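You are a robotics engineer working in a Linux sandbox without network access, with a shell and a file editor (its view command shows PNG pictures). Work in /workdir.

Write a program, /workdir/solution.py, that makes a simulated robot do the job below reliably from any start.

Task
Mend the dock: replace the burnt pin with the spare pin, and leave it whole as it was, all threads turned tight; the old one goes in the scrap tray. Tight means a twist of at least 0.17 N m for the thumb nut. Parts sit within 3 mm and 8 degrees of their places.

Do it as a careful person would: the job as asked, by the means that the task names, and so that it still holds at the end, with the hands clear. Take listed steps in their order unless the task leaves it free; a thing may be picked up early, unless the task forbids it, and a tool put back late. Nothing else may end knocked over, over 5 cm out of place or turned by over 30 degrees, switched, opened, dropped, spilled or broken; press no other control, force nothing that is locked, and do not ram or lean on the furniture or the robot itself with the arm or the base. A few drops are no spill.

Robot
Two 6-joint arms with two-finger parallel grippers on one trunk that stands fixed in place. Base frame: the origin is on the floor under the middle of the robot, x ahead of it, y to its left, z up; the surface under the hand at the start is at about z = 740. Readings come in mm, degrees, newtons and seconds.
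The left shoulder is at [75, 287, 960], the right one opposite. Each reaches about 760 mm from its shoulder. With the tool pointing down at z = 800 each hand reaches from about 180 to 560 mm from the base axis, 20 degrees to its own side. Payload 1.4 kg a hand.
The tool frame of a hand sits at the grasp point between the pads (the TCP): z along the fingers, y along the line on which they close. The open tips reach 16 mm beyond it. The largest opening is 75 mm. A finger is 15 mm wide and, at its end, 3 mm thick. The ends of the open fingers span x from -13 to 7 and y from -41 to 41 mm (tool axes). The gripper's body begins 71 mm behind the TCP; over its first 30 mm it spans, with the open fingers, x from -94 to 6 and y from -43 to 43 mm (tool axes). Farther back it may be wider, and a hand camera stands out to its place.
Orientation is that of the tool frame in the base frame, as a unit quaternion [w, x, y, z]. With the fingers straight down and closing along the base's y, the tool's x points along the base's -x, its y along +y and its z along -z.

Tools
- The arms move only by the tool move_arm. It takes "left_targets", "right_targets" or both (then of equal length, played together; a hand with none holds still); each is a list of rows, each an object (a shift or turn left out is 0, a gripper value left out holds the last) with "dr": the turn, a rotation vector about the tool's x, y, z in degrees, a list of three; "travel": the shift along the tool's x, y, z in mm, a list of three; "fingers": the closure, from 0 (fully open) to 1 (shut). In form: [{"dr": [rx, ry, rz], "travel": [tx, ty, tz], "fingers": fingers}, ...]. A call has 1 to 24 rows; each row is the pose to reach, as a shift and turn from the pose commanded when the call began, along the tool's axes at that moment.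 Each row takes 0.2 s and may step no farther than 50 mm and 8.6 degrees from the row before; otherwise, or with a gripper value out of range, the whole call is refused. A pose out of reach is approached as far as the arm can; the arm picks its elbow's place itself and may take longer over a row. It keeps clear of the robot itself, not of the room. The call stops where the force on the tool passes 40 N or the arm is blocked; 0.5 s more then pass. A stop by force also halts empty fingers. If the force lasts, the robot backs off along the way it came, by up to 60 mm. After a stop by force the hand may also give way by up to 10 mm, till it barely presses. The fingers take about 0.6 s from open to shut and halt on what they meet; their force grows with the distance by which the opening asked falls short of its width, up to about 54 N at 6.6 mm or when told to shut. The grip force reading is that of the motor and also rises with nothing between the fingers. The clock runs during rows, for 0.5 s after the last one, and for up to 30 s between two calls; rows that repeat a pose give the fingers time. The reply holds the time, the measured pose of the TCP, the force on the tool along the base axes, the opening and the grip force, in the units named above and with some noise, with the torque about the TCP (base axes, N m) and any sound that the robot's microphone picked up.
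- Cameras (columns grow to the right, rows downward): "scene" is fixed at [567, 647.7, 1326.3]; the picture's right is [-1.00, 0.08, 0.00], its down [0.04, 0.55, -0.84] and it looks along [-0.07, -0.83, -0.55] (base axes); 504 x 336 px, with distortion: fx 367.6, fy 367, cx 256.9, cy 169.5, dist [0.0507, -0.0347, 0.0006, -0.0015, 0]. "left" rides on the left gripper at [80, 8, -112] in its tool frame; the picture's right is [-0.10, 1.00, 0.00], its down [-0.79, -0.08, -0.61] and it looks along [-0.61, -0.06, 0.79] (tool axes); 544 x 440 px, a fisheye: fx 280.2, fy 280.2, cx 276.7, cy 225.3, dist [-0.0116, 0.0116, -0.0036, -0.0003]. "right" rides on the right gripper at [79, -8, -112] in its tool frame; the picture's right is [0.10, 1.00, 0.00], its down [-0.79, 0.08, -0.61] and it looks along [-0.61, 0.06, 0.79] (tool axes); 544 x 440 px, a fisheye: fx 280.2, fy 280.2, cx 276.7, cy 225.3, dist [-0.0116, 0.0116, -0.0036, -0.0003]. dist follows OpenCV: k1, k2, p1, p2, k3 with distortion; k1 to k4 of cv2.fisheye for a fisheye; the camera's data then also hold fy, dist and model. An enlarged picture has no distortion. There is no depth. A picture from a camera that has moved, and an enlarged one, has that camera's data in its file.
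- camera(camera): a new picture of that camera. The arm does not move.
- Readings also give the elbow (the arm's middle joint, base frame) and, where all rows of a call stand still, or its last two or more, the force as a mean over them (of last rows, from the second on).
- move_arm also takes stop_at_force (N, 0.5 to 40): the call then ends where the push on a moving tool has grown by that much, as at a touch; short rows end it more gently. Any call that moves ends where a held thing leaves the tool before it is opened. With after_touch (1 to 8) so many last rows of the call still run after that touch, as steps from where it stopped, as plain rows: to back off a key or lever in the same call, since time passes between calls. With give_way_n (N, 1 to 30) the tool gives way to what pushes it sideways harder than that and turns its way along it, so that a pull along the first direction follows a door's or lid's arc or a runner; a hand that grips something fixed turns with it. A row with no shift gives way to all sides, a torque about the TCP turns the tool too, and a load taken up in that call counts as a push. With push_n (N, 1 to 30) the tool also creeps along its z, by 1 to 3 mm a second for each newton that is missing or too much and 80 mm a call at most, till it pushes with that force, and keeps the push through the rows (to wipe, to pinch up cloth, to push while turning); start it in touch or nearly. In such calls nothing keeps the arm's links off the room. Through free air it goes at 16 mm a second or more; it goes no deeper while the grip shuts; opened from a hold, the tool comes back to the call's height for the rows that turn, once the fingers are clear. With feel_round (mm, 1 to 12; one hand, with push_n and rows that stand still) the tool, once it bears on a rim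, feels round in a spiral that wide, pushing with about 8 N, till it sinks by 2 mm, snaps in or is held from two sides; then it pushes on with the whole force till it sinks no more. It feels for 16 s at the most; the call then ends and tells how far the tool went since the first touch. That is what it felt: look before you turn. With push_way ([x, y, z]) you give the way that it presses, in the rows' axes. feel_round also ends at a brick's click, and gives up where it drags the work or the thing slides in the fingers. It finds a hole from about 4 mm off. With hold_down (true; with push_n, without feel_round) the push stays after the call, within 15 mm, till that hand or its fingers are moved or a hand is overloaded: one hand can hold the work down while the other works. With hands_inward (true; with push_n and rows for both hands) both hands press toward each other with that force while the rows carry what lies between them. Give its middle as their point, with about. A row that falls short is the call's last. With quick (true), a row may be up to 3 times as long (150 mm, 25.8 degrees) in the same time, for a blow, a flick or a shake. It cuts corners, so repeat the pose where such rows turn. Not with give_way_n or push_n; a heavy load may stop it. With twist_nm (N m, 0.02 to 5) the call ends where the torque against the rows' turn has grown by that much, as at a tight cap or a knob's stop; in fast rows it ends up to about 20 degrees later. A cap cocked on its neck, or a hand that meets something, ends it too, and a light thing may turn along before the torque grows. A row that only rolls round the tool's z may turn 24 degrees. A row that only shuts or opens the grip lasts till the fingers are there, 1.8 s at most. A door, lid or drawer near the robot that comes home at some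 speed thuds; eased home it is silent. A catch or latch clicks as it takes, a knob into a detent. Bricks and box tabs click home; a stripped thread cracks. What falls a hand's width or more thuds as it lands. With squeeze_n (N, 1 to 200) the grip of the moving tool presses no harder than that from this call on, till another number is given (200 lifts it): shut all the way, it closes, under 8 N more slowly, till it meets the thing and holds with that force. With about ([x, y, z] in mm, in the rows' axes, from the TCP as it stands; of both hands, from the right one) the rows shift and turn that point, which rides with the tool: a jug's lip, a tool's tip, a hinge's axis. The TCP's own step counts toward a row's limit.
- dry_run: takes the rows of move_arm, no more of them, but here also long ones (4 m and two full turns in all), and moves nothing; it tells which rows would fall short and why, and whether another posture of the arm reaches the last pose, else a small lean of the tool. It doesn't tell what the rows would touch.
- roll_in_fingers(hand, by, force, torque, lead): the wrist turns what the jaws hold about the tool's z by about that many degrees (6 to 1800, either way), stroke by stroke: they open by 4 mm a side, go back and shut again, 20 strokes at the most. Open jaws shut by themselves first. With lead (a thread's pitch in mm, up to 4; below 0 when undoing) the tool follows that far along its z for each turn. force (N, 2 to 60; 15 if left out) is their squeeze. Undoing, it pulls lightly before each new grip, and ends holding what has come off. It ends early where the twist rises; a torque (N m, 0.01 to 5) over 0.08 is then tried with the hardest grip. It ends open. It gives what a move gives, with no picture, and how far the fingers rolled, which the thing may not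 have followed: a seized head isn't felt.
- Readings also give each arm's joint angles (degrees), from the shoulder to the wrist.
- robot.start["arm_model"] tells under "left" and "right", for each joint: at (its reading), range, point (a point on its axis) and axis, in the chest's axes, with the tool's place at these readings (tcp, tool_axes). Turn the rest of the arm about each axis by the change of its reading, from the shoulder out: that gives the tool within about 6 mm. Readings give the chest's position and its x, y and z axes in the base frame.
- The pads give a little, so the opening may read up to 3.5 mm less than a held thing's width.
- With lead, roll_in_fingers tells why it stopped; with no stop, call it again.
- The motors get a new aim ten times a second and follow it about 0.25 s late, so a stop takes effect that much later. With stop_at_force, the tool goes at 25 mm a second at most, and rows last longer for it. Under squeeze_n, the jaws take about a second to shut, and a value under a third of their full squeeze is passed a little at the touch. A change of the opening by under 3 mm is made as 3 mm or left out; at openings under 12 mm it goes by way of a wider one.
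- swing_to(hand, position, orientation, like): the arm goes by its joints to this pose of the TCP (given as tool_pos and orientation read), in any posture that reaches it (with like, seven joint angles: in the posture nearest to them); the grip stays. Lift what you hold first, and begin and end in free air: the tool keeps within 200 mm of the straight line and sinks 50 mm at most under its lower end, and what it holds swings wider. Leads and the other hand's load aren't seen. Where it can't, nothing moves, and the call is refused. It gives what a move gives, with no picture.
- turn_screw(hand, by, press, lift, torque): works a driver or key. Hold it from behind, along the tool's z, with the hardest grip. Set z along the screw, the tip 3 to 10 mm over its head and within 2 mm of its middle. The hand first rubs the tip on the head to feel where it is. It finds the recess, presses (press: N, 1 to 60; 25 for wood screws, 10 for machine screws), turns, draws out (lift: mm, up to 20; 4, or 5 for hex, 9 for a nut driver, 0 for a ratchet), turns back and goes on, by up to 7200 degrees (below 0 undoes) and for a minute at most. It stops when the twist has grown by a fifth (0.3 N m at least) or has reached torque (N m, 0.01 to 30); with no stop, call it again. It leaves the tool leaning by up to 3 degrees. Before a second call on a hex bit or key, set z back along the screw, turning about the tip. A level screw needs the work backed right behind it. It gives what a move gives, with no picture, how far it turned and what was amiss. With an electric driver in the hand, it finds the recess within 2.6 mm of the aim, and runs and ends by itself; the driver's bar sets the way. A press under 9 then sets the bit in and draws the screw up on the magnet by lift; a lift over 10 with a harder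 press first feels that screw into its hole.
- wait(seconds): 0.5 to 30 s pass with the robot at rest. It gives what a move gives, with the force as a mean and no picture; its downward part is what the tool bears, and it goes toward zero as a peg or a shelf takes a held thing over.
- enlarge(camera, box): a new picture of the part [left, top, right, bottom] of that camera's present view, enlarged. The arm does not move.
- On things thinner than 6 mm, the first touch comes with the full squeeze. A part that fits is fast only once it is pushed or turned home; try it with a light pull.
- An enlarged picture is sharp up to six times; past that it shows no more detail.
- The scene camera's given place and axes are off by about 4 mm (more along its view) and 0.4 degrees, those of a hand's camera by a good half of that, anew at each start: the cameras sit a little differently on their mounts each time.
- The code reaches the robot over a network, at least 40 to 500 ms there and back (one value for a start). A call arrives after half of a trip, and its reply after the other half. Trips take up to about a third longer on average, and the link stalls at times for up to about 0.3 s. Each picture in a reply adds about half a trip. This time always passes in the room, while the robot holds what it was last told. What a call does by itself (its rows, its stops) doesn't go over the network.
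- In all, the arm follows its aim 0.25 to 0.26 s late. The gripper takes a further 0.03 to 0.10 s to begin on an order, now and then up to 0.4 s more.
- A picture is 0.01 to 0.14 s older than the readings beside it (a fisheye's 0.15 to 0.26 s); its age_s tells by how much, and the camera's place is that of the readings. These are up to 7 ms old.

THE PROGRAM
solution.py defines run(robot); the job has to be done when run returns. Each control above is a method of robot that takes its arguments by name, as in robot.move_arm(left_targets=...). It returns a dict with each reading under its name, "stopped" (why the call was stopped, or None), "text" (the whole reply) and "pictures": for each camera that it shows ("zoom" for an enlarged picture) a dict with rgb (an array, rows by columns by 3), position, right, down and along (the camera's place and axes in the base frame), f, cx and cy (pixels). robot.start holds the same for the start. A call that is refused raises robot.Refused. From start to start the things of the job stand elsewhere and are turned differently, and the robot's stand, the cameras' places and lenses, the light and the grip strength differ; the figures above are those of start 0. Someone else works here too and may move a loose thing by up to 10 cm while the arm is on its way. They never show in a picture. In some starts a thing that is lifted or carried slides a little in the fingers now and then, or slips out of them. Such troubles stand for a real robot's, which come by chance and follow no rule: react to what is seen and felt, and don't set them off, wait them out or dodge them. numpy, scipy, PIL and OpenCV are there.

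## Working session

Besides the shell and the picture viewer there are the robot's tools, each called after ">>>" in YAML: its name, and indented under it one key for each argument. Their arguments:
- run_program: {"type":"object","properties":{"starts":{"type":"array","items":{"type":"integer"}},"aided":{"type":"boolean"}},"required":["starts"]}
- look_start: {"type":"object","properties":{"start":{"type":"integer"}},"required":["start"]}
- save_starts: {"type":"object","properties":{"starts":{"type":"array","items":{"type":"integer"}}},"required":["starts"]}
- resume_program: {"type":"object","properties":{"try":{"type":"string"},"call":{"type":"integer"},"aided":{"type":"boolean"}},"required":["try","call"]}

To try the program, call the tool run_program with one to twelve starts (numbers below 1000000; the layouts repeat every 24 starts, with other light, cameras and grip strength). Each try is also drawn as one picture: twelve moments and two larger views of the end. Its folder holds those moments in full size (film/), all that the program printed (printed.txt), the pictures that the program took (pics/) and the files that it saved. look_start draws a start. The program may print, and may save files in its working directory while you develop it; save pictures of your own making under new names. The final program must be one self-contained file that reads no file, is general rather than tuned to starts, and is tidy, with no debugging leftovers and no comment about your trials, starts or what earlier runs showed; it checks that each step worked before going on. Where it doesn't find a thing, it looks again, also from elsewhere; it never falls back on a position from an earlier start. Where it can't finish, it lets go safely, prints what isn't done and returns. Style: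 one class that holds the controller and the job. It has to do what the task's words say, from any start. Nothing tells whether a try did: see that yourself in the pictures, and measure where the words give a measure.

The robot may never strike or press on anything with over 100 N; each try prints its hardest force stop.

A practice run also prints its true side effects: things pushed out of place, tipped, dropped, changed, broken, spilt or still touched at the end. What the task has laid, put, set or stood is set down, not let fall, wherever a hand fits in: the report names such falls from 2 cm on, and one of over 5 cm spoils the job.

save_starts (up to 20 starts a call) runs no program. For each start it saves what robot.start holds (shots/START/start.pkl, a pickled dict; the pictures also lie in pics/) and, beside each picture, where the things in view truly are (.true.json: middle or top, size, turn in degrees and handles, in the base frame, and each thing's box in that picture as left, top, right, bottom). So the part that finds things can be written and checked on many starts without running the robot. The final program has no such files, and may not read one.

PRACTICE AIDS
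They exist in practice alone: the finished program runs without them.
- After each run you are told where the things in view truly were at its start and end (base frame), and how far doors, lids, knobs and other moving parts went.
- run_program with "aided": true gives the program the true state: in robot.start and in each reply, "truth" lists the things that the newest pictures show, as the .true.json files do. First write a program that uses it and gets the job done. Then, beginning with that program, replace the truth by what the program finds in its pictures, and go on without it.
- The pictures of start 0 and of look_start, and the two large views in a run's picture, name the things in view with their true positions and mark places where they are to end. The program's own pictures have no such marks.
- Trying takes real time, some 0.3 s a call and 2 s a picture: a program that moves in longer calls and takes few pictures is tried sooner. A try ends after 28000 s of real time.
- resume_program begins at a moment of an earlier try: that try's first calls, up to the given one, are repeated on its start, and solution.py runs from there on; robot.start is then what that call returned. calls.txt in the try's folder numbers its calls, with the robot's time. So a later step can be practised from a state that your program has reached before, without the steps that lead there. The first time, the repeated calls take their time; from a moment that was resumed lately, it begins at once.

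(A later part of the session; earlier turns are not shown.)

>>> run_program:
  starts: [56,57,48,49,50,51,52,53]

```text
start 56: the program ran to its end; ended at 1248 s after 513 calls; force stops 0; side effects: none; picture: runs/021_start56/film.png
truly, at the start (base frame, mm): spare pin middle [414.0, -224.0, 762.0], turned 175.0 degrees; insulating bridge middle [500.0, -50.0, 799.0], turned -90.0 degrees; dock ring middle [500.0, -50.0, 814.0], turned -90.0 degrees; thumb nut middle [500.0, 22.0, 823.0], turned -90.0 degrees; thumb nut middle [500.0, -122.0, 823.0], turned -90.0 degrees; dock scrap top [560.0, 250.0, 744.0], turned -90.0 degrees; spares board middle [540.0, -250.0, 750.0], turned -90.0 degrees; scrap tray middle [560.0, 250.0, 757.0], turned -90.0 degrees
truly, at the end (base frame, mm): insulating bridge middle [500.0, -50.0, 799.0], turned -90.0 degrees; dock ring middle [501.0, -50.0, 814.0], turned -90.0 degrees; thumb nut middle [500.0, 22.0, 823.0], turned -60.0 degrees; thumb nut middle [500.0, -122.0, 823.0], turned -34.0 degrees; burnt pin middle [565.0, 251.0, 766.0], turned -15.0 degrees; dock scrap top [560.0, 250.0, 744.0], turned -90.0 degrees; scrap tray middle [560.0, 250.0, 757.0], turned -90.0 degrees; spares board middle [540.0, -250.0, 750.0], turned -90.0 degrees
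357 r   load ['0.97/173'] [-0.2  0.2 -0.1 -0.  -0.2 -0. ] at [ -3.9  75.  107.5   0.6   0.1 -13.7]
 438  1011 1367 r   lower ok 4 z [-0.8  0.1 -0.4  0.2] miss [ 0.1  0.2  0.2 -0.1 -0.1 -0.1] lead [ 1.9 -1.5 -4. ] F[1.7 0.5 0.1] T[0.01, 0.0, -0.05] w23.8
 441  1013 1373 r   load ['0.98/157'] [-0.  -0.   0.2 -0.   0.   0. ] at [ -0.5  71.7  85.8  -0.1   0.2 -14.9]
 444  1020 1380 r   press -> 4.0 z [-1.7 -6.2] miss [-0.7  0.1 -6.2 -0.1 -0.1  0. ] F[-0.5  0.9  2. ] T[-0.02, 0.05, -0.01] w23.8
   !! stopped in row 2 (right hand): the force on the tool changed by as much as was asked; the commanded pose now lies on the row's line, as far along as the tool got | right joints allow a turn about the tool's z of: [110.0, -120.0] stopped in row 2 (right hand): the force on the tool changed by as much as was asked; the commanded pose now lies on the row's line, as far along as the tool got
 446  1039 1406 r   feel -3.6 stopped in row 2 (right hand): the force on the tool changed by as much as was asked; the commanded pose now lies on the row's line, as far along as the tool got F[-1.6 -1.1 -0.1] T[0.04, 0.01, 0.04] w23.6
 447  1040 1408 r   press -> -0.2 z [-3.8] miss [-0.9 -0.7 -3.8  0.4 -0.3  0.7] F[-0.2  0.4  3.8] T[0.0, 0.0, 0.0] w23.6
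 447  1040 1408 r   insert True [  0.8  72.4  75.7  -0.4   0.3 -15.7]
 452  1047 1418 r   measure second thumb nut 0.97/227 [  0.2  72.5  76.   -0.    0.3 -15.7] by [-0.6  0.   0.3]
 452  1047 1418 r ===== put on and tighten the second thumb nut
 452  1047 1419 r strokes right 28 [-20.7  99.3]
 452  1047 1419 r travel p[  1.1  66.9 139.5] h-261 l28 q [ 33  59  39  65  63 -63]
 460  1064 1435 r   lower ok 4 z [ 4.  10.6  2.7 -0.4] miss [-1.7 -0.3 -0.4 -0.2  0.   0.2] lead [-0.6 -2.8  5.7] F[0.7 0.4 0.2] T[0.0, 0.01, 0.01] w37.6
   !! stopped in row 6 (right hand): the torque grew by the amount asked; the commanded pose is now the measured one | right joints allow a turn about the tool's z of: [170.0, -70.0] stopped in row 6 (right hand): the torque grew by the amount asked; the commanded pose is now the measured one
 499  1218 1625 r   wring from p[ -3.8  68.8 102.8] h86 l29 F[-0.6 -2.2 -0.6] T[0.15, 0.07, -0.02] w23.8
 506  1231 1646 r   wring True p[ -4.2  68.2 103.3] h62 l30 F[0.  0.4 1.4] T[0.01, -0.22, 0.37] w23.8
 511  1237 1657 r   measure second thumb nut 0.97/233 [ -0.1  72.   69.9   0.2   0.1 -15.7] by [-0.4 -0.5 -0.1]
 512  1242 1659 r travel p[-217. -367.  250.] h-25 l10 q [-29  -8 109  65  88  -4]
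 513  1247 1663 r END

start 57: the program ran to its end; ended at 1205 s after 560 calls; force stops 0; side effects: none; picture: runs/021_start57/film.png
truly, at the start (base frame, mm): spare pin middle [458.0, -272.0, 762.0], turned 112.0 degrees; insulating bridge middle [550.0, -250.0, 799.0], turned -90.0 degrees; dock ring middle [550.0, -250.0, 814.0], turned -90.0 degrees; thumb nut middle [550.0, -178.0, 823.0], turned -90.0 degrees; thumb nut middle [550.0, -322.0, 823.0], turned -90.0 degrees; dock scrap top [610.0, 50.0, 744.0], turned -90.0 degrees; scrap tray middle [610.0, 50.0, 757.0], turned -90.0 degrees
truly, at the end (base frame, mm): blue pin middle [550.0, -273.0, 784.0], turned -90.0 degrees; spare pin middle [550.0, -250.0, 784.0], turned -168.0 degrees; insulating bridge middle [550.0, -250.0, 799.0], turned -90.0 degrees; dock ring middle [550.0, -250.0, 814.0], turned -90.0 degrees; thumb nut middle [550.0, -178.0, 823.0], turned 10.0 degrees; thumb nut middle [550.0, -322.0, 823.0], turned -45.0 degrees; burnt pin middle [614.0, 48.0, 766.0], turned -89.0 degrees; dock scrap top [610.0, 50.0, 744.0], turned -90.0 degrees; spares board middle [590.0, -450.0, 750.0], turned -90.0 degrees
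ped in row 1 (right hand): the force on the tool changed by as much as was asked; the commanded pose now lies on the row's line, as far along as the tool got | right joints allow a turn about the tool's z of: [130.0, -100.0] stopped in row 1 (right hand): the force on the tool changed by as much as was asked; the commanded pose now lies on the row's line, as far along as the tool got
 500  1051 1496 r   feel -5.2 stopped in row 1 (right hand): the force on the tool changed by as much as was asked; the commanded pose now lies on the row's line, as far along as the tool got F[-0.9 -0.4 -1.4] T[0.06, -0.11, 0.02] w23.7
 501  1052 1498 r   press -> -0.4 z [-3.6] miss [ 0.1 -1.6 -3.6  0.1 -0.8  0.4] F[-3.  -0.8  1. ] T[0.1, -0.06, 0.02] w23.7
 501  1052 1498 r   insert True [-0.6 73.5 75.5  0.2  0.8 44.6]
 506  1058 1508 r   measure second thumb nut 0.98/189 [ 0.1 72.2 76.1 -0.   0.2 44.6] by [ 0.7 -1.3  0.6]
 506  1058 1508 r ===== put on and tighten the second thumb nut
 506  1058 1508 r strokes right 16 [-65.2  94.8]
 506  1058 1508 r travel p[  0.4  68.5 139.6] h-265 l16 q [ 13  58  40  78  72 -81]
 514  1072 1522 r   lower ok 4 z [ 7.1  0.6 -2.4 -1.5] miss [-1.  -1.1 -1.5 -0.2  0.4  0. ] lead [ 1.6 -2.4  5.4] F[ 3.8 -0.2  0.6] T[-0.04, 0.02, 0.0] w37.8
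   !! stopped in row 19 (right hand): the torque grew by the amount asked; the commanded pose is now the measured one | right joints allow a turn about the tool's z of: [80.0, -150.0] stopped in row 19 (right hand): the torque grew by the amount asked; the commanded pose is now the measured one
 541  1167 1646 r   wring from p[ -5.4  74.4 104.9] h-19 l16 F[-0.6  0.1 -3.9] T[0.26, -0.12, 0.0] w23.7
 548  1180 1663 r   wring False p[ -3.9  74.2 104.3] h-43 l16 F[-0.2  0.1  1.2] T[-0.3, 0.19, 0.3] w23.7
   !! stopped in row 4 (right hand): the torque grew by the amount asked; the commanded pose is now the measured one | right joints allow a turn about the tool's z of: [50.0, -30.0] stopped in row 4 (right hand): the torque grew by the amount asked; the commanded pose is now the measured one
 550  1184 1669 r   wring from p[ -1.4  64.4 103.1] h-266 l17 F[-2.4 -0.8 -0.8] T[0.06, -0.18, -0.05] w23.1
 553  1190 1677 r   wring True p[ -2.8  64.9 103.4] h85 l17 F[-0.2 -1.  -0.4] T[-0.07, -0.23, 0.36] w23.1
 558  1196 1686 r   measure second thumb nut 0.98/205 [-0.3 72.  70.2  0.1 -0.  44.6] by [-0.4 -0.1 -0.1]
 559  1200 1688 r travel p[-263.1 -163.2  250. ] h-25 l10 q [-28  -5 106  67  88  -2]
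 560  1205 1691 r END

start 48: the program ran to its end; ended at 1070 s after 523 calls; force stops 0; side effects: none; picture: runs/021_start48/film.png
truly, at the start (base frame, mm): spare pin middle [400.0, -263.0, 762.0], turned 66.0 degrees; insulating bridge middle [500.0, -150.0, 799.0], turned -90.0 degrees; dock ring middle [500.0, -150.0, 814.0], turned -90.0 degrees; thumb nut middle [500.0, -78.0, 823.0], turned -90.0 degrees; thumb nut middle [500.0, -222.0, 823.0], turned -90.0 degrees; dock scrap top [560.0, 150.0, 744.0], turned -90.0 degrees; scrap tray middle [560.0, 150.0, 757.0], turned -90.0 degrees; spares board middle [540.0, -350.0, 750.0], turned -90.0 degrees
truly, at the end (base frame, mm): blue pin middle [500.0, -173.0, 784.0], turned -90.0 degrees; insulating bridge middle [500.0, -150.0, 799.0], turned -90.0 degrees; dock ring middle [500.0, -150.0, 814.0], turned -90.0 degrees; thumb nut middle [500.0, -78.0, 823.0], turned -39.0 degrees; thumb nut middle [500.0, -222.0, 823.0], turned 47.0 degrees; burnt pin middle [565.0, 149.0, 766.0], turned -30.0 degrees; dock scrap top [560.0, 150.0, 744.0], turned -90.0 degrees; spares board middle [540.0, -350.0, 750.0], turned -90.0 degrees; scrap tray middle [560.0, 150.0, 757.0], turned -90.0 degrees
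9 1301 r ===== put on and tighten the second thumb nut
 438   879 1302 r plan second thumb nut right final cost 0.2 w24 from p[-112.2   94.2   32.8] h49 l22 to p[ -4.1  69.6 108.6] h34 l22 tilt 0 1.0s
 438   879 1302 r travel p[-112.2   94.2   66.8] h49 l22 q [ 35  33 104  24  87 -13]
 442   888 1312 r   measure second thumb nut 0.96/244 [-109.4   97.5    0.7    0.1    0.    -0.1] by [-0.6 -0.1  0.5]
 446   894 1317 r   lower ok 4 z [-1.   1.5  0.7  0.2] miss [-0.  -0.2  0.2  0.2  0.2  0.1] lead [ 2.5  1.4 -2. ] F[-0.3 -1.  -0.1] T[-0.02, 0.03, -0.03] w41.6
 448   897 1320 r   rise 22 -> 21 True F[-0.9  0.3  0.4] T[0.0, -0.01, 0.02] w23.7
 448   897 1321 r travel p[ -4.1  69.6 138.6] h34 l22 q [26 44 67 50 89 -8]
 452   903 1331 r   load ['0.98/172'] [-0.4  0.1 -0.   0.2 -0.2 -0.1] at [ -1.9  75.7 109.8   0.2  -0.1 -13.6]
 456   909 1338 r   lower ok 4 z [-0.8 -0.6  1.5 -0.4] miss [-0.9 -0.3 -0.4 -0.1  0.1 -0. ] lead [ 2.  -1.2 -2.5] F[-0.2  0.8  1.5] T[-0.05, 0.02, 0.0] w23.7
 459   911 1344 r   load ['0.96/154'] [ 0.   0.   0.1 -0.   0.   0. ] at [  0.9  72.4  86.7   0.2  -0.2 -14.9]
 463   917 1351 r   press -> -0.2 z [-0.2 -1.3 -3.8] miss [-0.1 -0.1 -3.8 -0.1  0.   0.2] F[0.  0.4 3.2] T[-0.04, 0.05, 0.04] w23.7
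 463   917 1351 r   insert True [  0.1  72.1  75.8   0.1  -0.  -15.2]
 468   923 1360 r   measure second thumb nut 0.98/235 [ -0.1  72.   76.1   0.1   0.2 -15.2] by [-0.2 -0.1  0.3]
 468   923 1360 r ===== put on and tighten the second thumb nut
 468   923 1361 r strokes right 22 [-39.5 100.5]
 468   923 1361 r travel p[  0.5  67.4 139.7] h-259 l22 q [ 23  56  44  76  69 -76]
 476   936 1373 r   lower ok 4 z [-1.1  0.  -0.6 -1.1] miss [-0.6 -0.1 -1.1 -0.1 -0.2 -0.2] lead [ 1.9 -1.8 -3.7] F[ 0.3 -0.2  0.1] T[-0.02, 0.02, -0.02] w37.7
   !! stopped in row 6 (right hand): the torque grew by the amount asked; the commanded pose is now the measured one | right joints allow a turn about the tool's z of: [180.0, -60.0] stopped in row 6 (right hand): the torque grew by the amount asked; the commanded pose is now the measured one
 509  1044 1502 r   wring from p[ -3.   68.2 104.5] h80 l22 F[ 1.2 -0.1 -3.4] T[-0.04, 0.31, -0.08] w23.9
 516  1056 1522 r   wring True p[ -4.1  67.9 104. ] h54 l22 F[-0.1  0.7  0.3] T[-0.05, -0.15, 0.31] w23.9
 521  1061 1532 r   measure second thumb nut 0.93/202 [ -0.1  72.   70.2   0.2  -0.1 -15.3] by [ 0.  -0.1  0. ]
 522  1065 1534 r travel p[-233.  -245.4  250. ] h-25 l10 q [-23  -7 108  72  91   2]
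 523  1070 1538 r END

start 49: the program ran to its end; ended at 1040 s after 513 calls; force stops 0; side effects: none; picture: runs/021_start49/film.png
truly, at the start (base frame, mm): spare pin middle [610.0, -138.0, 762.0], turned 161.0 degrees; insulating bridge middle [500.0, -100.0, 799.0], turned -90.0 degrees; dock ring middle [500.0, -100.0, 814.0], turned -90.0 degrees; thumb nut middle [500.0, -28.0, 823.0], turned -90.0 degrees; thumb nut middle [500.0, -172.0, 823.0], turned -90.0 degrees; dock scrap top [560.0, 200.0, 744.0], turned -90.0 degrees; spares board middle [540.0, -300.0, 750.0], turned -90.0 degrees; scrap tray middle [560.0, 200.0, 757.0], turned -90.0 degrees
truly, at the end (base frame, mm): blue pin middle [500.0, -123.0, 784.0], turned -90.0 degrees; spare pin middle [500.0, -100.0, 784.0], turned -138.0 degrees; insulating bridge middle [500.0, -100.0, 799.0], turned -90.0 degrees; dock ring middle [500.0, -101.0, 814.0], turned -90.0 degrees; thumb nut middle [500.0, -28.0, 823.0], turned -60.0 degrees; thumb nut middle [500.0, -172.0, 823.0], turned -8.0 degrees; burnt pin middle [565.0, 200.0, 766.0], turned -46.0 degrees; dock scrap top [560.0, 200.0, 744.0], turned -90.0 degrees; spares board middle [540.0, -300.0, 750.0], turned -90.0 degrees; scrap tray middle [560.0, 200.0, 757.0], turned -90.0 degrees
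 2.  -2.2] F[ 0.  -0.7  0.2] T[-0.01, 0.03, -0.01] w42.5
 433   864 1313 r   rise 22 -> 21 True F[-0.8  0.5 -1.3] T[0.03, -0.01, 0.06] w23.8
 433   864 1313 r travel p[ -1.2  67.4 138.6] h75 l22 q [ 30  48  59  54  73 -42]
 437   869 1324 r   load ['0.97/167'] [-0.1  0.1 -0.2 -0.1  0.1  0. ] at [ -1.6  73.1 110.5  -0.   -0.4 -14.4]
 441   875 1330 r   lower ok 4 z [ 1.   0.1 -1.6  0.3] miss [-0.1  0.4  0.3 -0.2  0.1 -0.1] lead [ 0.8  0.7 -1.7] F[2.1 1.7 0.3] T[-0.01, 0.06, 0.0] w23.8
 444   877 1336 r   load ['0.97/158'] [-0.  0.  0.  0.  0.  0.] at [ -0.5  72.3  85.4   0.2  -0.  -14.8]
 448   883 1343 r   press -> -0.4 z [-2.6 -4.7 -3.6] miss [ 0.1  0.  -3.6 -0.3  0.1 -0.1] F[-0.1  0.8  0.8] T[-0.09, 0.12, -0.01] w23.8
 448   883 1343 r   insert True [ -0.1  72.1  75.6   0.3  -0.1 -14.9]
 453   888 1351 r   measure second thumb nut 0.97/225 [ -0.3  72.   76.1  -0.1  -0.  -14.9] by [-0.2 -0.2  0.5]
 453   888 1351 r ===== put on and tighten the second thumb nut
 453   888 1351 r strokes right 22 [-37.9 102.1]
 453   888 1351 r travel p[  0.7  67.4 139.7] h-258 l22 q [ 29  56  43  71  68 -71]
 461   901 1363 r   lower ok 4 z [ 4.3  0.1 -3.4 -2.3] miss [ 0.1  0.7 -2.3 -0.2  0.  -0.1] lead [ 2.3 -0.4  1.2] F[ 0.2 -0.3 -0.6] T[-0.03, 0.0, -0.02] w37.8
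   !! stopped in row 6 (right hand): the torque grew by the amount asked; the commanded pose is now the measured one | right joints allow a turn about the tool's z of: [170.0, -60.0] stopped in row 6 (right hand): the torque grew by the amount asked; the commanded pose is now the measured one
 494  1006 1489 r   wring from p[ -1.5  67.4 103.9] h82 l22 F[ 0.5  0.7 -1.6] T[-0.02, 0.28, -0.02] w23.6
 501  1018 1509 r   wring False p[ -2.7  68.7 104.1] h56 l22 F[ 1.2  0.6 -0.5] T[-0.07, 0.1, 0.28] w23.3
   !! stopped in row 4 (right hand): the torque grew by the amount asked; the commanded pose is now the measured one | right joints allow a turn about the tool's z of: [50.0, -40.0] stopped in row 4 (right hand): the torque grew by the amount asked; the commanded pose is now the measured one
 503  1021 1513 r   wring from p[ -0.5  67.4 102.9] h-259 l22 F[-3.5 -1.1 -0.3] T[0.02, -0.34, -0.1] w23.6
 506  1026 1522 r   wring True p[ -1.6  67.7 103.1] h-268 l22 F[ 1.3 -0.2  0. ] T[0.07, -0.11, 0.37] w23.8
 511  1031 1532 r   measure second thumb nut 0.95/210 [ -0.4  72.1  70.2   0.1   0.  -14.9] by [-0.1  0.1  0.1]
 512  1035 1534 r travel p[-207.7 -316.6  250. ] h-25 l10 q [-28  -4 105  66  88  -2]
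 513  1040 1538 r END

start 50: the program ran to its end; ended at 940 s after 460 calls; force stops 0; side effects: none; picture: runs/021_start50/film.png
truly, at the start (base frame, mm): spare pin middle [476.0, -332.0, 762.0], turned 45.0 degrees; insulating bridge middle [500.0, -150.0, 799.0], turned -90.0 degrees; dock ring middle [500.0, -150.0, 814.0], turned -90.0 degrees; thumb nut middle [500.0, -78.0, 823.0], turned -90.0 degrees; thumb nut middle [500.0, -222.0, 823.0], turned -90.0 degrees; dock scrap top [560.0, 150.0, 744.0], turned -90.0 degrees; scrap tray middle [560.0, 150.0, 757.0], turned -90.0 degrees; spares board middle [540.0, -350.0, 750.0], turned -90.0 degrees
truly, at the end (base frame, mm): blue pin middle [500.0, -173.0, 784.0], turned -90.0 degrees; spare pin middle [500.0, -150.0, 784.0], turned 150.0 degrees; insulating bridge middle [500.0, -150.0, 799.0], turned -90.0 degrees; dock ring middle [500.0, -151.0, 814.0], turned -90.0 degrees; thumb nut middle [500.0, -78.0, 823.0], turned -13.0 degrees; thumb nut middle [500.0, -222.0, 823.0], turned -15.0 degrees; burnt pin middle [567.0, 153.0, 766.0], turned -31.0 degrees; dock scrap top [562.0, 149.0, 744.0], turned -90.0 degrees; spares board middle [540.0, -350.0, 750.0], turned -90.0 degrees; scrap tray middle [562.0, 149.0, 757.0], turned -90.0 degrees
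  14.8] by [-0.1  0.2 -1.1]
 388   780 1152 r ===== put on and tighten the second thumb nut
 388   780 1153 r plan second thumb nut right final cost 0.3 w24 from p[-111.2  -16.9   32.6] h28 l15 to p[ -3.1  70.2 108.5] h28 l15 tilt 0 1.1s
 388   780 1153 r travel p[-111.2  -16.9   66.6] h28 l15 q [ 22  24 117  23  87  -6]
 392   789 1163 r   measure second thumb nut 0.90/205 [-107.9  -15.    -0.2    0.    -0.1   15.2] by [ 0.2  0.1 -0.3]
 396   796 1168 r   lower ok 4 z [-0.1  0.5  1.1  0.7] miss [ 1.2 -0.1  0.7  0.1 -0.5  0. ] lead [-0.4  1.2 -1.4] F[ 0.   0.9 -0.5] T[0.04, 0.0, 0.01] w41.6
 398   800 1172 r   rise 22 -> 23 True F[-2.7 -0.8 -0.7] T[0.0, -0.04, 0.02] w23.7
 398   800 1172 r travel p[ -3.1  70.2 138.5] h28 l15 q [27 46 62 55 89 -1]
 402   806 1184 r   load ['0.98/161'] [ 0.2  0.2 -0.4  0.1 -0.1 -0. ] at [ -2.3  70.5 110.9   0.3   0.   15.9]
 406   814 1191 r   lower ok 4 z [ 1.9 -2.6 -2.  -0.4] miss [-0.1  1.7 -0.4 -0.  -0.2  0.1] lead [ 0.3  1.5 -1.6] F[2.4 0.5 0.2] T[-0.04, 0.04, -0.01] w23.7
 409   815 1198 r   load ['0.98/152'] [-0.  0.  0. -0. -0.  0.] at [-0.9 72.2 86.4 -0.1  0.3 15.1]
 413   822 1207 r   press -> 0.1 z [-1.6 -1.1 -4.1] miss [-0.5 -0.7 -4.1  0.   0.2  0.1] F[1.5 0.7 2.8] T[0.04, 0.17, -0.01] w23.7
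 413   822 1207 r   insert True [ 0.5 72.7 76.1 -0.1 -0.2 14.9]
 418   828 1217 r   measure second thumb nut 0.96/201 [ 0.2 72.4 76.2  0.   0.3 14.9] by [-0.4 -0.3  0.1]
 418   828 1217 r ===== put on and tighten the second thumb nut
 418   828 1217 r strokes right 11 [-84.6 135.4]
 418   828 1217 r travel p[  2.4  70.4 139.6] h-225 l11 q [  28   54   47   80   79 -108]
 426   842 1236 r   lower ok 4 z [ 2.9 -0.2 -0.7  0.4] miss [ 0.7  0.1  0.4  0.1 -0.1 -0.3] lead [1.3 1.2 0.7] F[-1.5 -1.3 -0.4] T[-0.04, -0.03, 0.01] w37.8
   !! stopped in row 6 (right hand): the torque grew by the amount asked; the commanded pose is now the measured one | right joints allow a turn about the tool's z of: [200.0, -30.0] stopped in row 6 (right hand): the torque grew by the amount asked; the commanded pose is now the measured one
 447   915 1320 r   wring from p[  1.9  69.3 104.1] h-254 l11 F[0.8 1.1 0.6] T[-0.04, -0.1, 0.0] w23.4
 453   926 1336 r   wring True p[  0.8  69.5 103.6] h84 l11 F[-1.  -1.9  0. ] T[0.0, -0.08, 0.32] w23.4
 458   931 1344 r   measure second thumb nut 0.98/158 [-0.3 72.6 69.8  0.8  0.1 14.9] by [-0.4  0.3 -0.4]
 459   935 1346 r travel p[-200.6 -268.4  250. ] h-25 l10 q [-27  -2 103  67  89  -2]
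 460   940 1348 r END

start 51: the program ran to its end; ended at 950 s after 492 calls; force stops 0; side effects: none; picture: runs/021_start51/film.png
truly, at the start (base frame, mm): spare pin middle [627.0, -136.0, 762.0], turned 33.0 degrees; insulating bridge middle [500.0, -150.0, 799.0], turned -90.0 degrees; dock ring middle [500.0, -150.0, 814.0], turned -90.0 degrees; thumb nut middle [500.0, -78.0, 823.0], turned -90.0 degrees; thumb nut middle [500.0, -222.0, 823.0], turned -90.0 degrees; dock scrap top [560.0, 150.0, 744.0], turned -90.0 degrees; scrap tray middle [560.0, 150.0, 757.0], turned -90.0 degrees; spares board middle [540.0, -350.0, 750.0], turned -90.0 degrees
truly, at the end (base frame, mm): blue pin middle [500.0, -173.0, 784.0], turned -90.0 degrees; spare pin middle [500.0, -150.0, 784.0], turned 125.0 degrees; insulating bridge middle [500.0, -150.0, 799.0], turned -90.0 degrees; dock ring middle [500.0, -150.0, 814.0], turned -90.0 degrees; thumb nut middle [500.0, -78.0, 823.0], turned -26.0 degrees; thumb nut middle [500.0, -222.0, 823.0], turned -5.0 degrees; burnt pin middle [565.0, 151.0, 766.0], turned -45.0 degrees; dock scrap top [561.0, 149.0, 744.0], turned -90.0 degrees; spares board middle [540.0, -350.0, 750.0], turned -90.0 degrees; scrap tray middle [561.0, 149.0, 757.0], turned -90.0 degrees
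29.9] by [-0.   0.  -0.4]
 412   786 1196 r ===== put on and tighten the second thumb nut
 412   786 1197 r plan second thumb nut right final cost 0.2 w24 from p[-114.2   87.9   33.5] h30 l15 to p[ -3.4  71.1 108.5] h15 l15 tilt 0 1.5s
 412   786 1197 r travel p[-114.2   87.9   67.5] h30 l15 q [37 35 99 32 94  6]
 416   793 1209 r   measure second thumb nut 0.98/226 [-110.8   89.8    0.6    0.     0.1   14.9] by [ 0.3  0.  -0.4]
 420   801 1214 r   lower ok 4 z [-2.4  2.   0.3 -0. ] miss [ 0.1  0.5 -0.   0.1  0.   0.2] lead [ 2.5  2.6 -2.2] F[ 0.7 -0.7  1. ] T[0.0, 0.02, -0.01] w41.8
 422   804 1218 r   rise 22 -> 22 True F[ 0.2  0.2 -1.7] T[0.03, -0.01, 0.03] w23.8
 422   804 1218 r travel p[ -3.4  71.1 138.5] h15 l15 q [28 50 55 61 96 12]
 426   809 1229 r   load ['0.98/162'] [-0.   0.2 -0.3 -0.2 -0.2  0. ] at [ -3.2  75.5 108.5   0.6   0.1   1.2]
 430   816 1237 r   lower ok 4 z [-0.8  2.2  0.  -1.8] miss [-0.6 -0.5 -1.8 -0.2  0.1  0.2] lead [ 2.3 -0.8 -1.8] F[ 0.  -0.7  1. ] T[-0.04, 0.02, 0.02] w23.8
 433   817 1243 r   load ['0.94/149'] [-0.  -0.   0.1  0.   0.1 -0. ] at [ 0.6 72.4 88.3  0.1 -0.1 -0.2]
 437   824 1251 r   press -> 0.6 z [ 0.2 -1.8 -4.6] miss [ 0.1 -1.  -4.6 -0.2  0.2  0.1] F[1.6 1.  3.1] T[-0.16, 0.13, 0.01] w23.8
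 437   824 1251 r   insert True [-0.  73.1 76.6  0.2 -0.2 -0.1]
 442   829 1261 r   measure second thumb nut 0.98/208 [-0.  72.1 76.2 -0.   0.1 -0.1] by [-0.  -1.  -0.5]
 442   829 1261 r ===== put on and tighten the second thumb nut
 442   829 1262 r strokes right 11 [-53.1 106.9]
 442   829 1262 r travel p[  0.9  69.4 139.5] h-253 l11 q [ 29  58  39  81  82 -79]
 450   843 1277 r   lower ok 4 z [ 0.9 -2.   1.1 -2.8] miss [-0.2 -0.5 -2.8 -0.2  0.2 -0.1] lead [ 1.8  1.7 -1.6] F[ 0.3  0.4 -0.2] T[-0.02, 0.02, -0.02] w37.7
   !! stopped in row 13 (right hand): the torque grew by the amount asked; the commanded pose is now the measured one | right joints allow a turn about the tool's z of: [130.0, -100.0] stopped in row 13 (right hand): the torque grew by the amount asked; the commanded pose is now the measured one
 479   926 1378 r   wring from p[ -2.1  70.3 104.2] h41 l11 F[0.7 1.7 2.1] T[-0.17, 0.06, -0.03] w23.2
 485   936 1396 r   wring True p[ -2.1  70.9 103.6] h19 l10 F[-1.2 -1.1  0.9] T[-0.04, 0.05, 0.34] w23.2
 490   941 1405 r   measure second thumb nut 0.97/167 [ 0.1 72.2 70.3  0.  -0.  -0.1] by [0.1 0.  0. ]
 491   945 1406 r travel p[-210.3 -260.5  250. ] h-25 l10 q [-24  -3 105  69  92   0]
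 492   950 1410 r END

start 52: the program ran to its end; ended at 1091 s after 530 calls; force stops 0; side effects: none; picture: runs/021_start52/film.png
truly, at the start (base frame, mm): spare pin middle [572.0, -157.0, 762.0], turned -40.0 degrees; insulating bridge middle [500.0, -100.0, 799.0], turned -90.0 degrees; dock ring middle [500.0, -100.0, 814.0], turned -90.0 degrees; thumb nut middle [500.0, -28.0, 823.0], turned -90.0 degrees; thumb nut middle [500.0, -172.0, 823.0], turned -90.0 degrees; dock scrap top [560.0, 200.0, 744.0], turned -90.0 degrees; spares board middle [540.0, -300.0, 750.0], turned -90.0 degrees; scrap tray middle [560.0, 200.0, 757.0], turned -90.0 degrees
truly, at the end (base frame, mm): blue pin middle [500.0, -123.0, 784.0], turned -90.0 degrees; spare pin middle [500.0, -100.0, 784.0], turned 50.0 degrees; insulating bridge middle [500.0, -100.0, 799.0], turned -90.0 degrees; dock ring middle [500.0, -100.0, 814.0], turned -90.0 degrees; thumb nut middle [500.0, -28.0, 823.0], turned -70.0 degrees; thumb nut middle [500.0, -172.0, 823.0], turned -31.0 degrees; burnt pin middle [565.0, 199.0, 766.0], turned -46.0 degrees; dock scrap top [560.0, 200.0, 744.0], turned -90.0 degrees; spares board middle [540.0, -300.0, 750.0], turned -90.0 degrees; scrap tray middle [560.0, 200.0, 757.0], turned -90.0 degrees
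 2 (right hand): the force on the tool changed by as much as was asked; the commanded pose now lies on the row's line, as far along as the tool got | right joints allow a turn about the tool's z of: [110.0, -120.0] stopped in row 2 (right hand): the force on the tool changed by as much as was asked; the commanded pose now lies on the row's line, as far along as the tool got
 464   883 1301 r   feel -4.2 stopped in row 2 (right hand): the force on the tool changed by as much as was asked; the commanded pose now lies on the row's line, as far along as the tool got F[-0.1 -0.7 -0.4] T[-0.04, 0.0, 0.0] w23.8
 465   884 1302 r   press -> 0.3 z [-4.3] miss [-1.3  0.5 -4.3  0.2 -0.4  0.3] F[1.3 1.1 3.7] T[-0.04, 0.06, 0.05] w23.8
 465   884 1302 r   insert True [  1.1  71.5  76.2  -0.3   0.4 -15.3]
 470   890 1311 r   measure second thumb nut 0.98/226 [  0.2  72.2  76.2   0.    0.2 -15.3] by [-0.9  0.8 -0.1]
 470   890 1311 r ===== put on and tighten the second thumb nut
 470   890 1312 r strokes right 34 [-42.7  97.3]
 470   890 1312 r travel p[  1.5  65.9 139.3] h-263 l34 q [ 25  58  43  73  58 -70]
 478   903 1326 r   lower ok 4 z [-0.   1.9 -0.1  1. ] miss [-0.3 -1.2  1.  -0.  -0.  -0.2] lead [-1.6  1.6 -0.9] F[-0.6  0.5  0.7] T[-0.03, 0.01, -0.01] w37.6
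   !! stopped in row 6 (right hand): the torque grew by the amount asked; the commanded pose is now the measured one | right joints allow a turn about the tool's z of: [170.0, -60.0] stopped in row 6 (right hand): the torque grew by the amount asked; the commanded pose is now the measured one
 511  1056 1499 r   wring from p[ -1.5  68.4 102.2] h80 l35 F[ 0.  -0.9  0. ] T[0.09, 0.01, 0.03] w23.8
 518  1068 1520 r   wring False p[ -2.9  68.9 102.7] h55 l34 F[-0.6  0.8  0.9] T[-0.01, -0.1, 0.25] w23.8
   !! stopped in row 4 (right hand): the torque grew by the amount asked; the commanded pose is now the measured one | right joints allow a turn about the tool's z of: [50.0, -40.0] stopped in row 4 (right hand): the torque grew by the amount asked; the commanded pose is now the measured one
 520  1072 1525 r   wring from p[  0.2  67.  106.5] h-264 l34 F[-1.1 -0.6 -1.5] T[0.03, 0.2, -0.05] w23.1
 523  1076 1534 r   wring True p[ -0.6  66.8 106.4] h88 l35 F[-0.3 -1.6  1.3] T[0.03, -0.21, 0.35] w23.1
 528  1082 1542 r   measure second thumb nut 0.99/213 [ -0.4  72.4  70.1   0.1   0.  -15.3] by [-0.6  0.2  0. ]
 529  1086 1544 r travel p[-189.6 -314.8  250. ] h-25 l10 q [-23   3  99  71  91   1]
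 530  1091 1547 r END

start 53: the program ran to its end; ended at 942 s after 482 calls; force stops 0; side effects: none; picture: runs/021_start53/film.png
truly, at the start (base frame, mm): spare pin middle [392.0, -189.0, 762.0], turned -45.0 degrees; insulating bridge middle [500.0, -150.0, 799.0], turned -90.0 degrees; dock ring middle [500.0, -150.0, 814.0], turned -90.0 degrees; thumb nut middle [500.0, -78.0, 823.0], turned -90.0 degrees; thumb nut middle [500.0, -222.0, 823.0], turned -90.0 degrees; dock scrap top [560.0, 150.0, 744.0], turned -90.0 degrees; spares board middle [540.0, -350.0, 750.0], turned -90.0 degrees; scrap tray middle [560.0, 150.0, 757.0], turned -90.0 degrees
truly, at the end (base frame, mm): blue pin middle [500.0, -173.0, 784.0], turned -90.0 degrees; insulating bridge middle [500.0, -151.0, 799.0], turned -90.0 degrees; dock ring middle [500.0, -150.0, 814.0], turned -90.0 degrees; thumb nut middle [500.0, -78.0, 823.0], turned -32.0 degrees; thumb nut middle [500.0, -222.0, 823.0], turned -40.0 degrees; burnt pin middle [563.0, 152.0, 766.0], turned -45.0 degrees; dock scrap top [561.0, 150.0, 744.0], turned -90.0 degrees; spares board middle [540.0, -350.0, 750.0], turned -90.0 degrees; scrap tray middle [561.0, 150.0, 757.0], turned -90.0 degrees
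.2  0.1 -0.4]
 409   790 1223 r ===== put on and tighten the second thumb nut
 409   790 1224 r plan second thumb nut right final cost 0.0 w24 from p[-111.1  103.2   33.3] h47 l15 to p[ -3.1  70.2 108.5] h32 l15 tilt 0 1.0s
 409   790 1224 r travel p[-111.1  103.2   67.3] h47 l15 q [39 36 97 30 89 -8]
 413   798 1234 r   measure second thumb nut 0.98/225 [-108.7  105.7    1.3    0.1    0.2   15.1] by [-0.2 -0.1  0.4]
 417   805 1239 r   lower ok 4 z [-2.3  1.   0.4  1.2] miss [ 1.6 -0.2  1.2  0.  -0.3 -0.1] lead [ 1.1  0.9 -2.4] F[ 0.5 -0.2 -0.4] T[0.04, 0.02, 0.02] w41.6
 419   808 1243 r   rise 22 -> 20 True F[-0.2  0.5 -1.5] T[0.04, 0.02, -0.01] w23.5
 419   808 1243 r travel p[ -3.1  70.2 138.5] h32 l15 q [28 47 61 56 90 -4]
 423   813 1254 r   load ['0.98/161'] [-0.1 -0.2 -0.5  0.7 -0.3 -0.2] at [ -1.7  76.  109.4  -0.5  -0.9   0.8]
 427   819 1263 r   lower ok 4 z [ 1.2 -0.  -2.  -1. ] miss [-0.1 -0.1 -1.  -0.1  0.1 -0. ] lead [ 0.7 -0.  -2. ] F[ 1.4  1.  -0.4] T[-0.02, 0.03, 0.03] w23.5
 430   820 1272 r   load ['0.98/149'] [-0.  -0.   0.1 -0.  -0.   0. ] at [ 0.2 71.9 87.1 -0.  -0.1  0. ]
 434   827 1281 r   press -> -0.3 z [ 1.3 -1.4 -3.7] miss [-0.2  0.2 -3.7 -0.1  0.1  0.1] F[ 0.  -0.3  3.9] T[0.03, 0.19, 0.0] w23.5
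 434   827 1281 r   insert True [ 0.2 71.9 75.8  0.1 -0.1 -0.1]
 439   833 1292 r   measure second thumb nut 0.96/196 [ 0.1 72.3 76.2 -0.   0.1 -0.1] by [-0.1  0.4  0.5]
 439   833 1292 r ===== put on and tighten the second thumb nut
 439   833 1292 r strokes right 11 [-80.7 139.3]
 439   833 1292 r travel p[  2.3  70.4 139.6] h-221 l11 q [  29   56   44   82   80 -111]
 447   846 1309 r   lower ok 4 z [ 2.8 -0.9 -2.8 -1.3] miss [-0.2 -0.1 -1.3 -0.2 -0.  -0.1] lead [ 0.1  1.7 -0.7] F[-0.9 -0.2  0.4] T[0.0, 0.02, -0.01] w38.3
   !! stopped in row 5 (right hand): the torque grew by the amount asked; the commanded pose is now the measured one | right joints allow a turn about the tool's z of: [40.0, -20.0] stopped in row 5 (right hand): the torque grew by the amount asked; the commanded pose is now the measured one
 468   916 1389 r   wring from p[  1.4  69.3 103. ] h-241 l11 F[-3.5 -0.8 -0.5] T[-0.11, 0.11, -0.06] w23.8
 475   928 1407 r   wring True p[  0.6  68.9 103.2] h-266 l11 F[ 0.5 -0.1  1.7] T[-0.04, 0.23, 0.32] w23.8
 480   933 1415 r   measure second thumb nut 0.97/178 [-0.3 72.1 70.3  0.1 -0.  -0.1] by [-0.4 -0.2  0.1]
 481   936 1417 r travel p[-219.4 -261.2  250. ] h-25 l10 q [-27  -6 107  68  91  -2]
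 482   942 1421 r END
```

```bash
cd /workdir; ls; ls runs | tail -30; wc -l src/*.py
```

```text
dev
mont.py
pics
runs
shots
solution.py
src
start0
010_start0
011_start0
012_start0
013_start0
013_start8
014_start0
014_start8
015_start0
015_start8
016_start25
016_start27
016_start29
016_start31
017_start29
018_start0
019_start27
020_start26
020_start28
020_start30
020_start32
020_start33
020_start55
021_start48
021_start49
021_start50
021_start51
021_start52
021_start53
021_start56
021_start57
  450 src/a_geo.py
  171 src/b_arm.py
  113 src/c_things.py
  918 src/d_job.py
 1652 total
```

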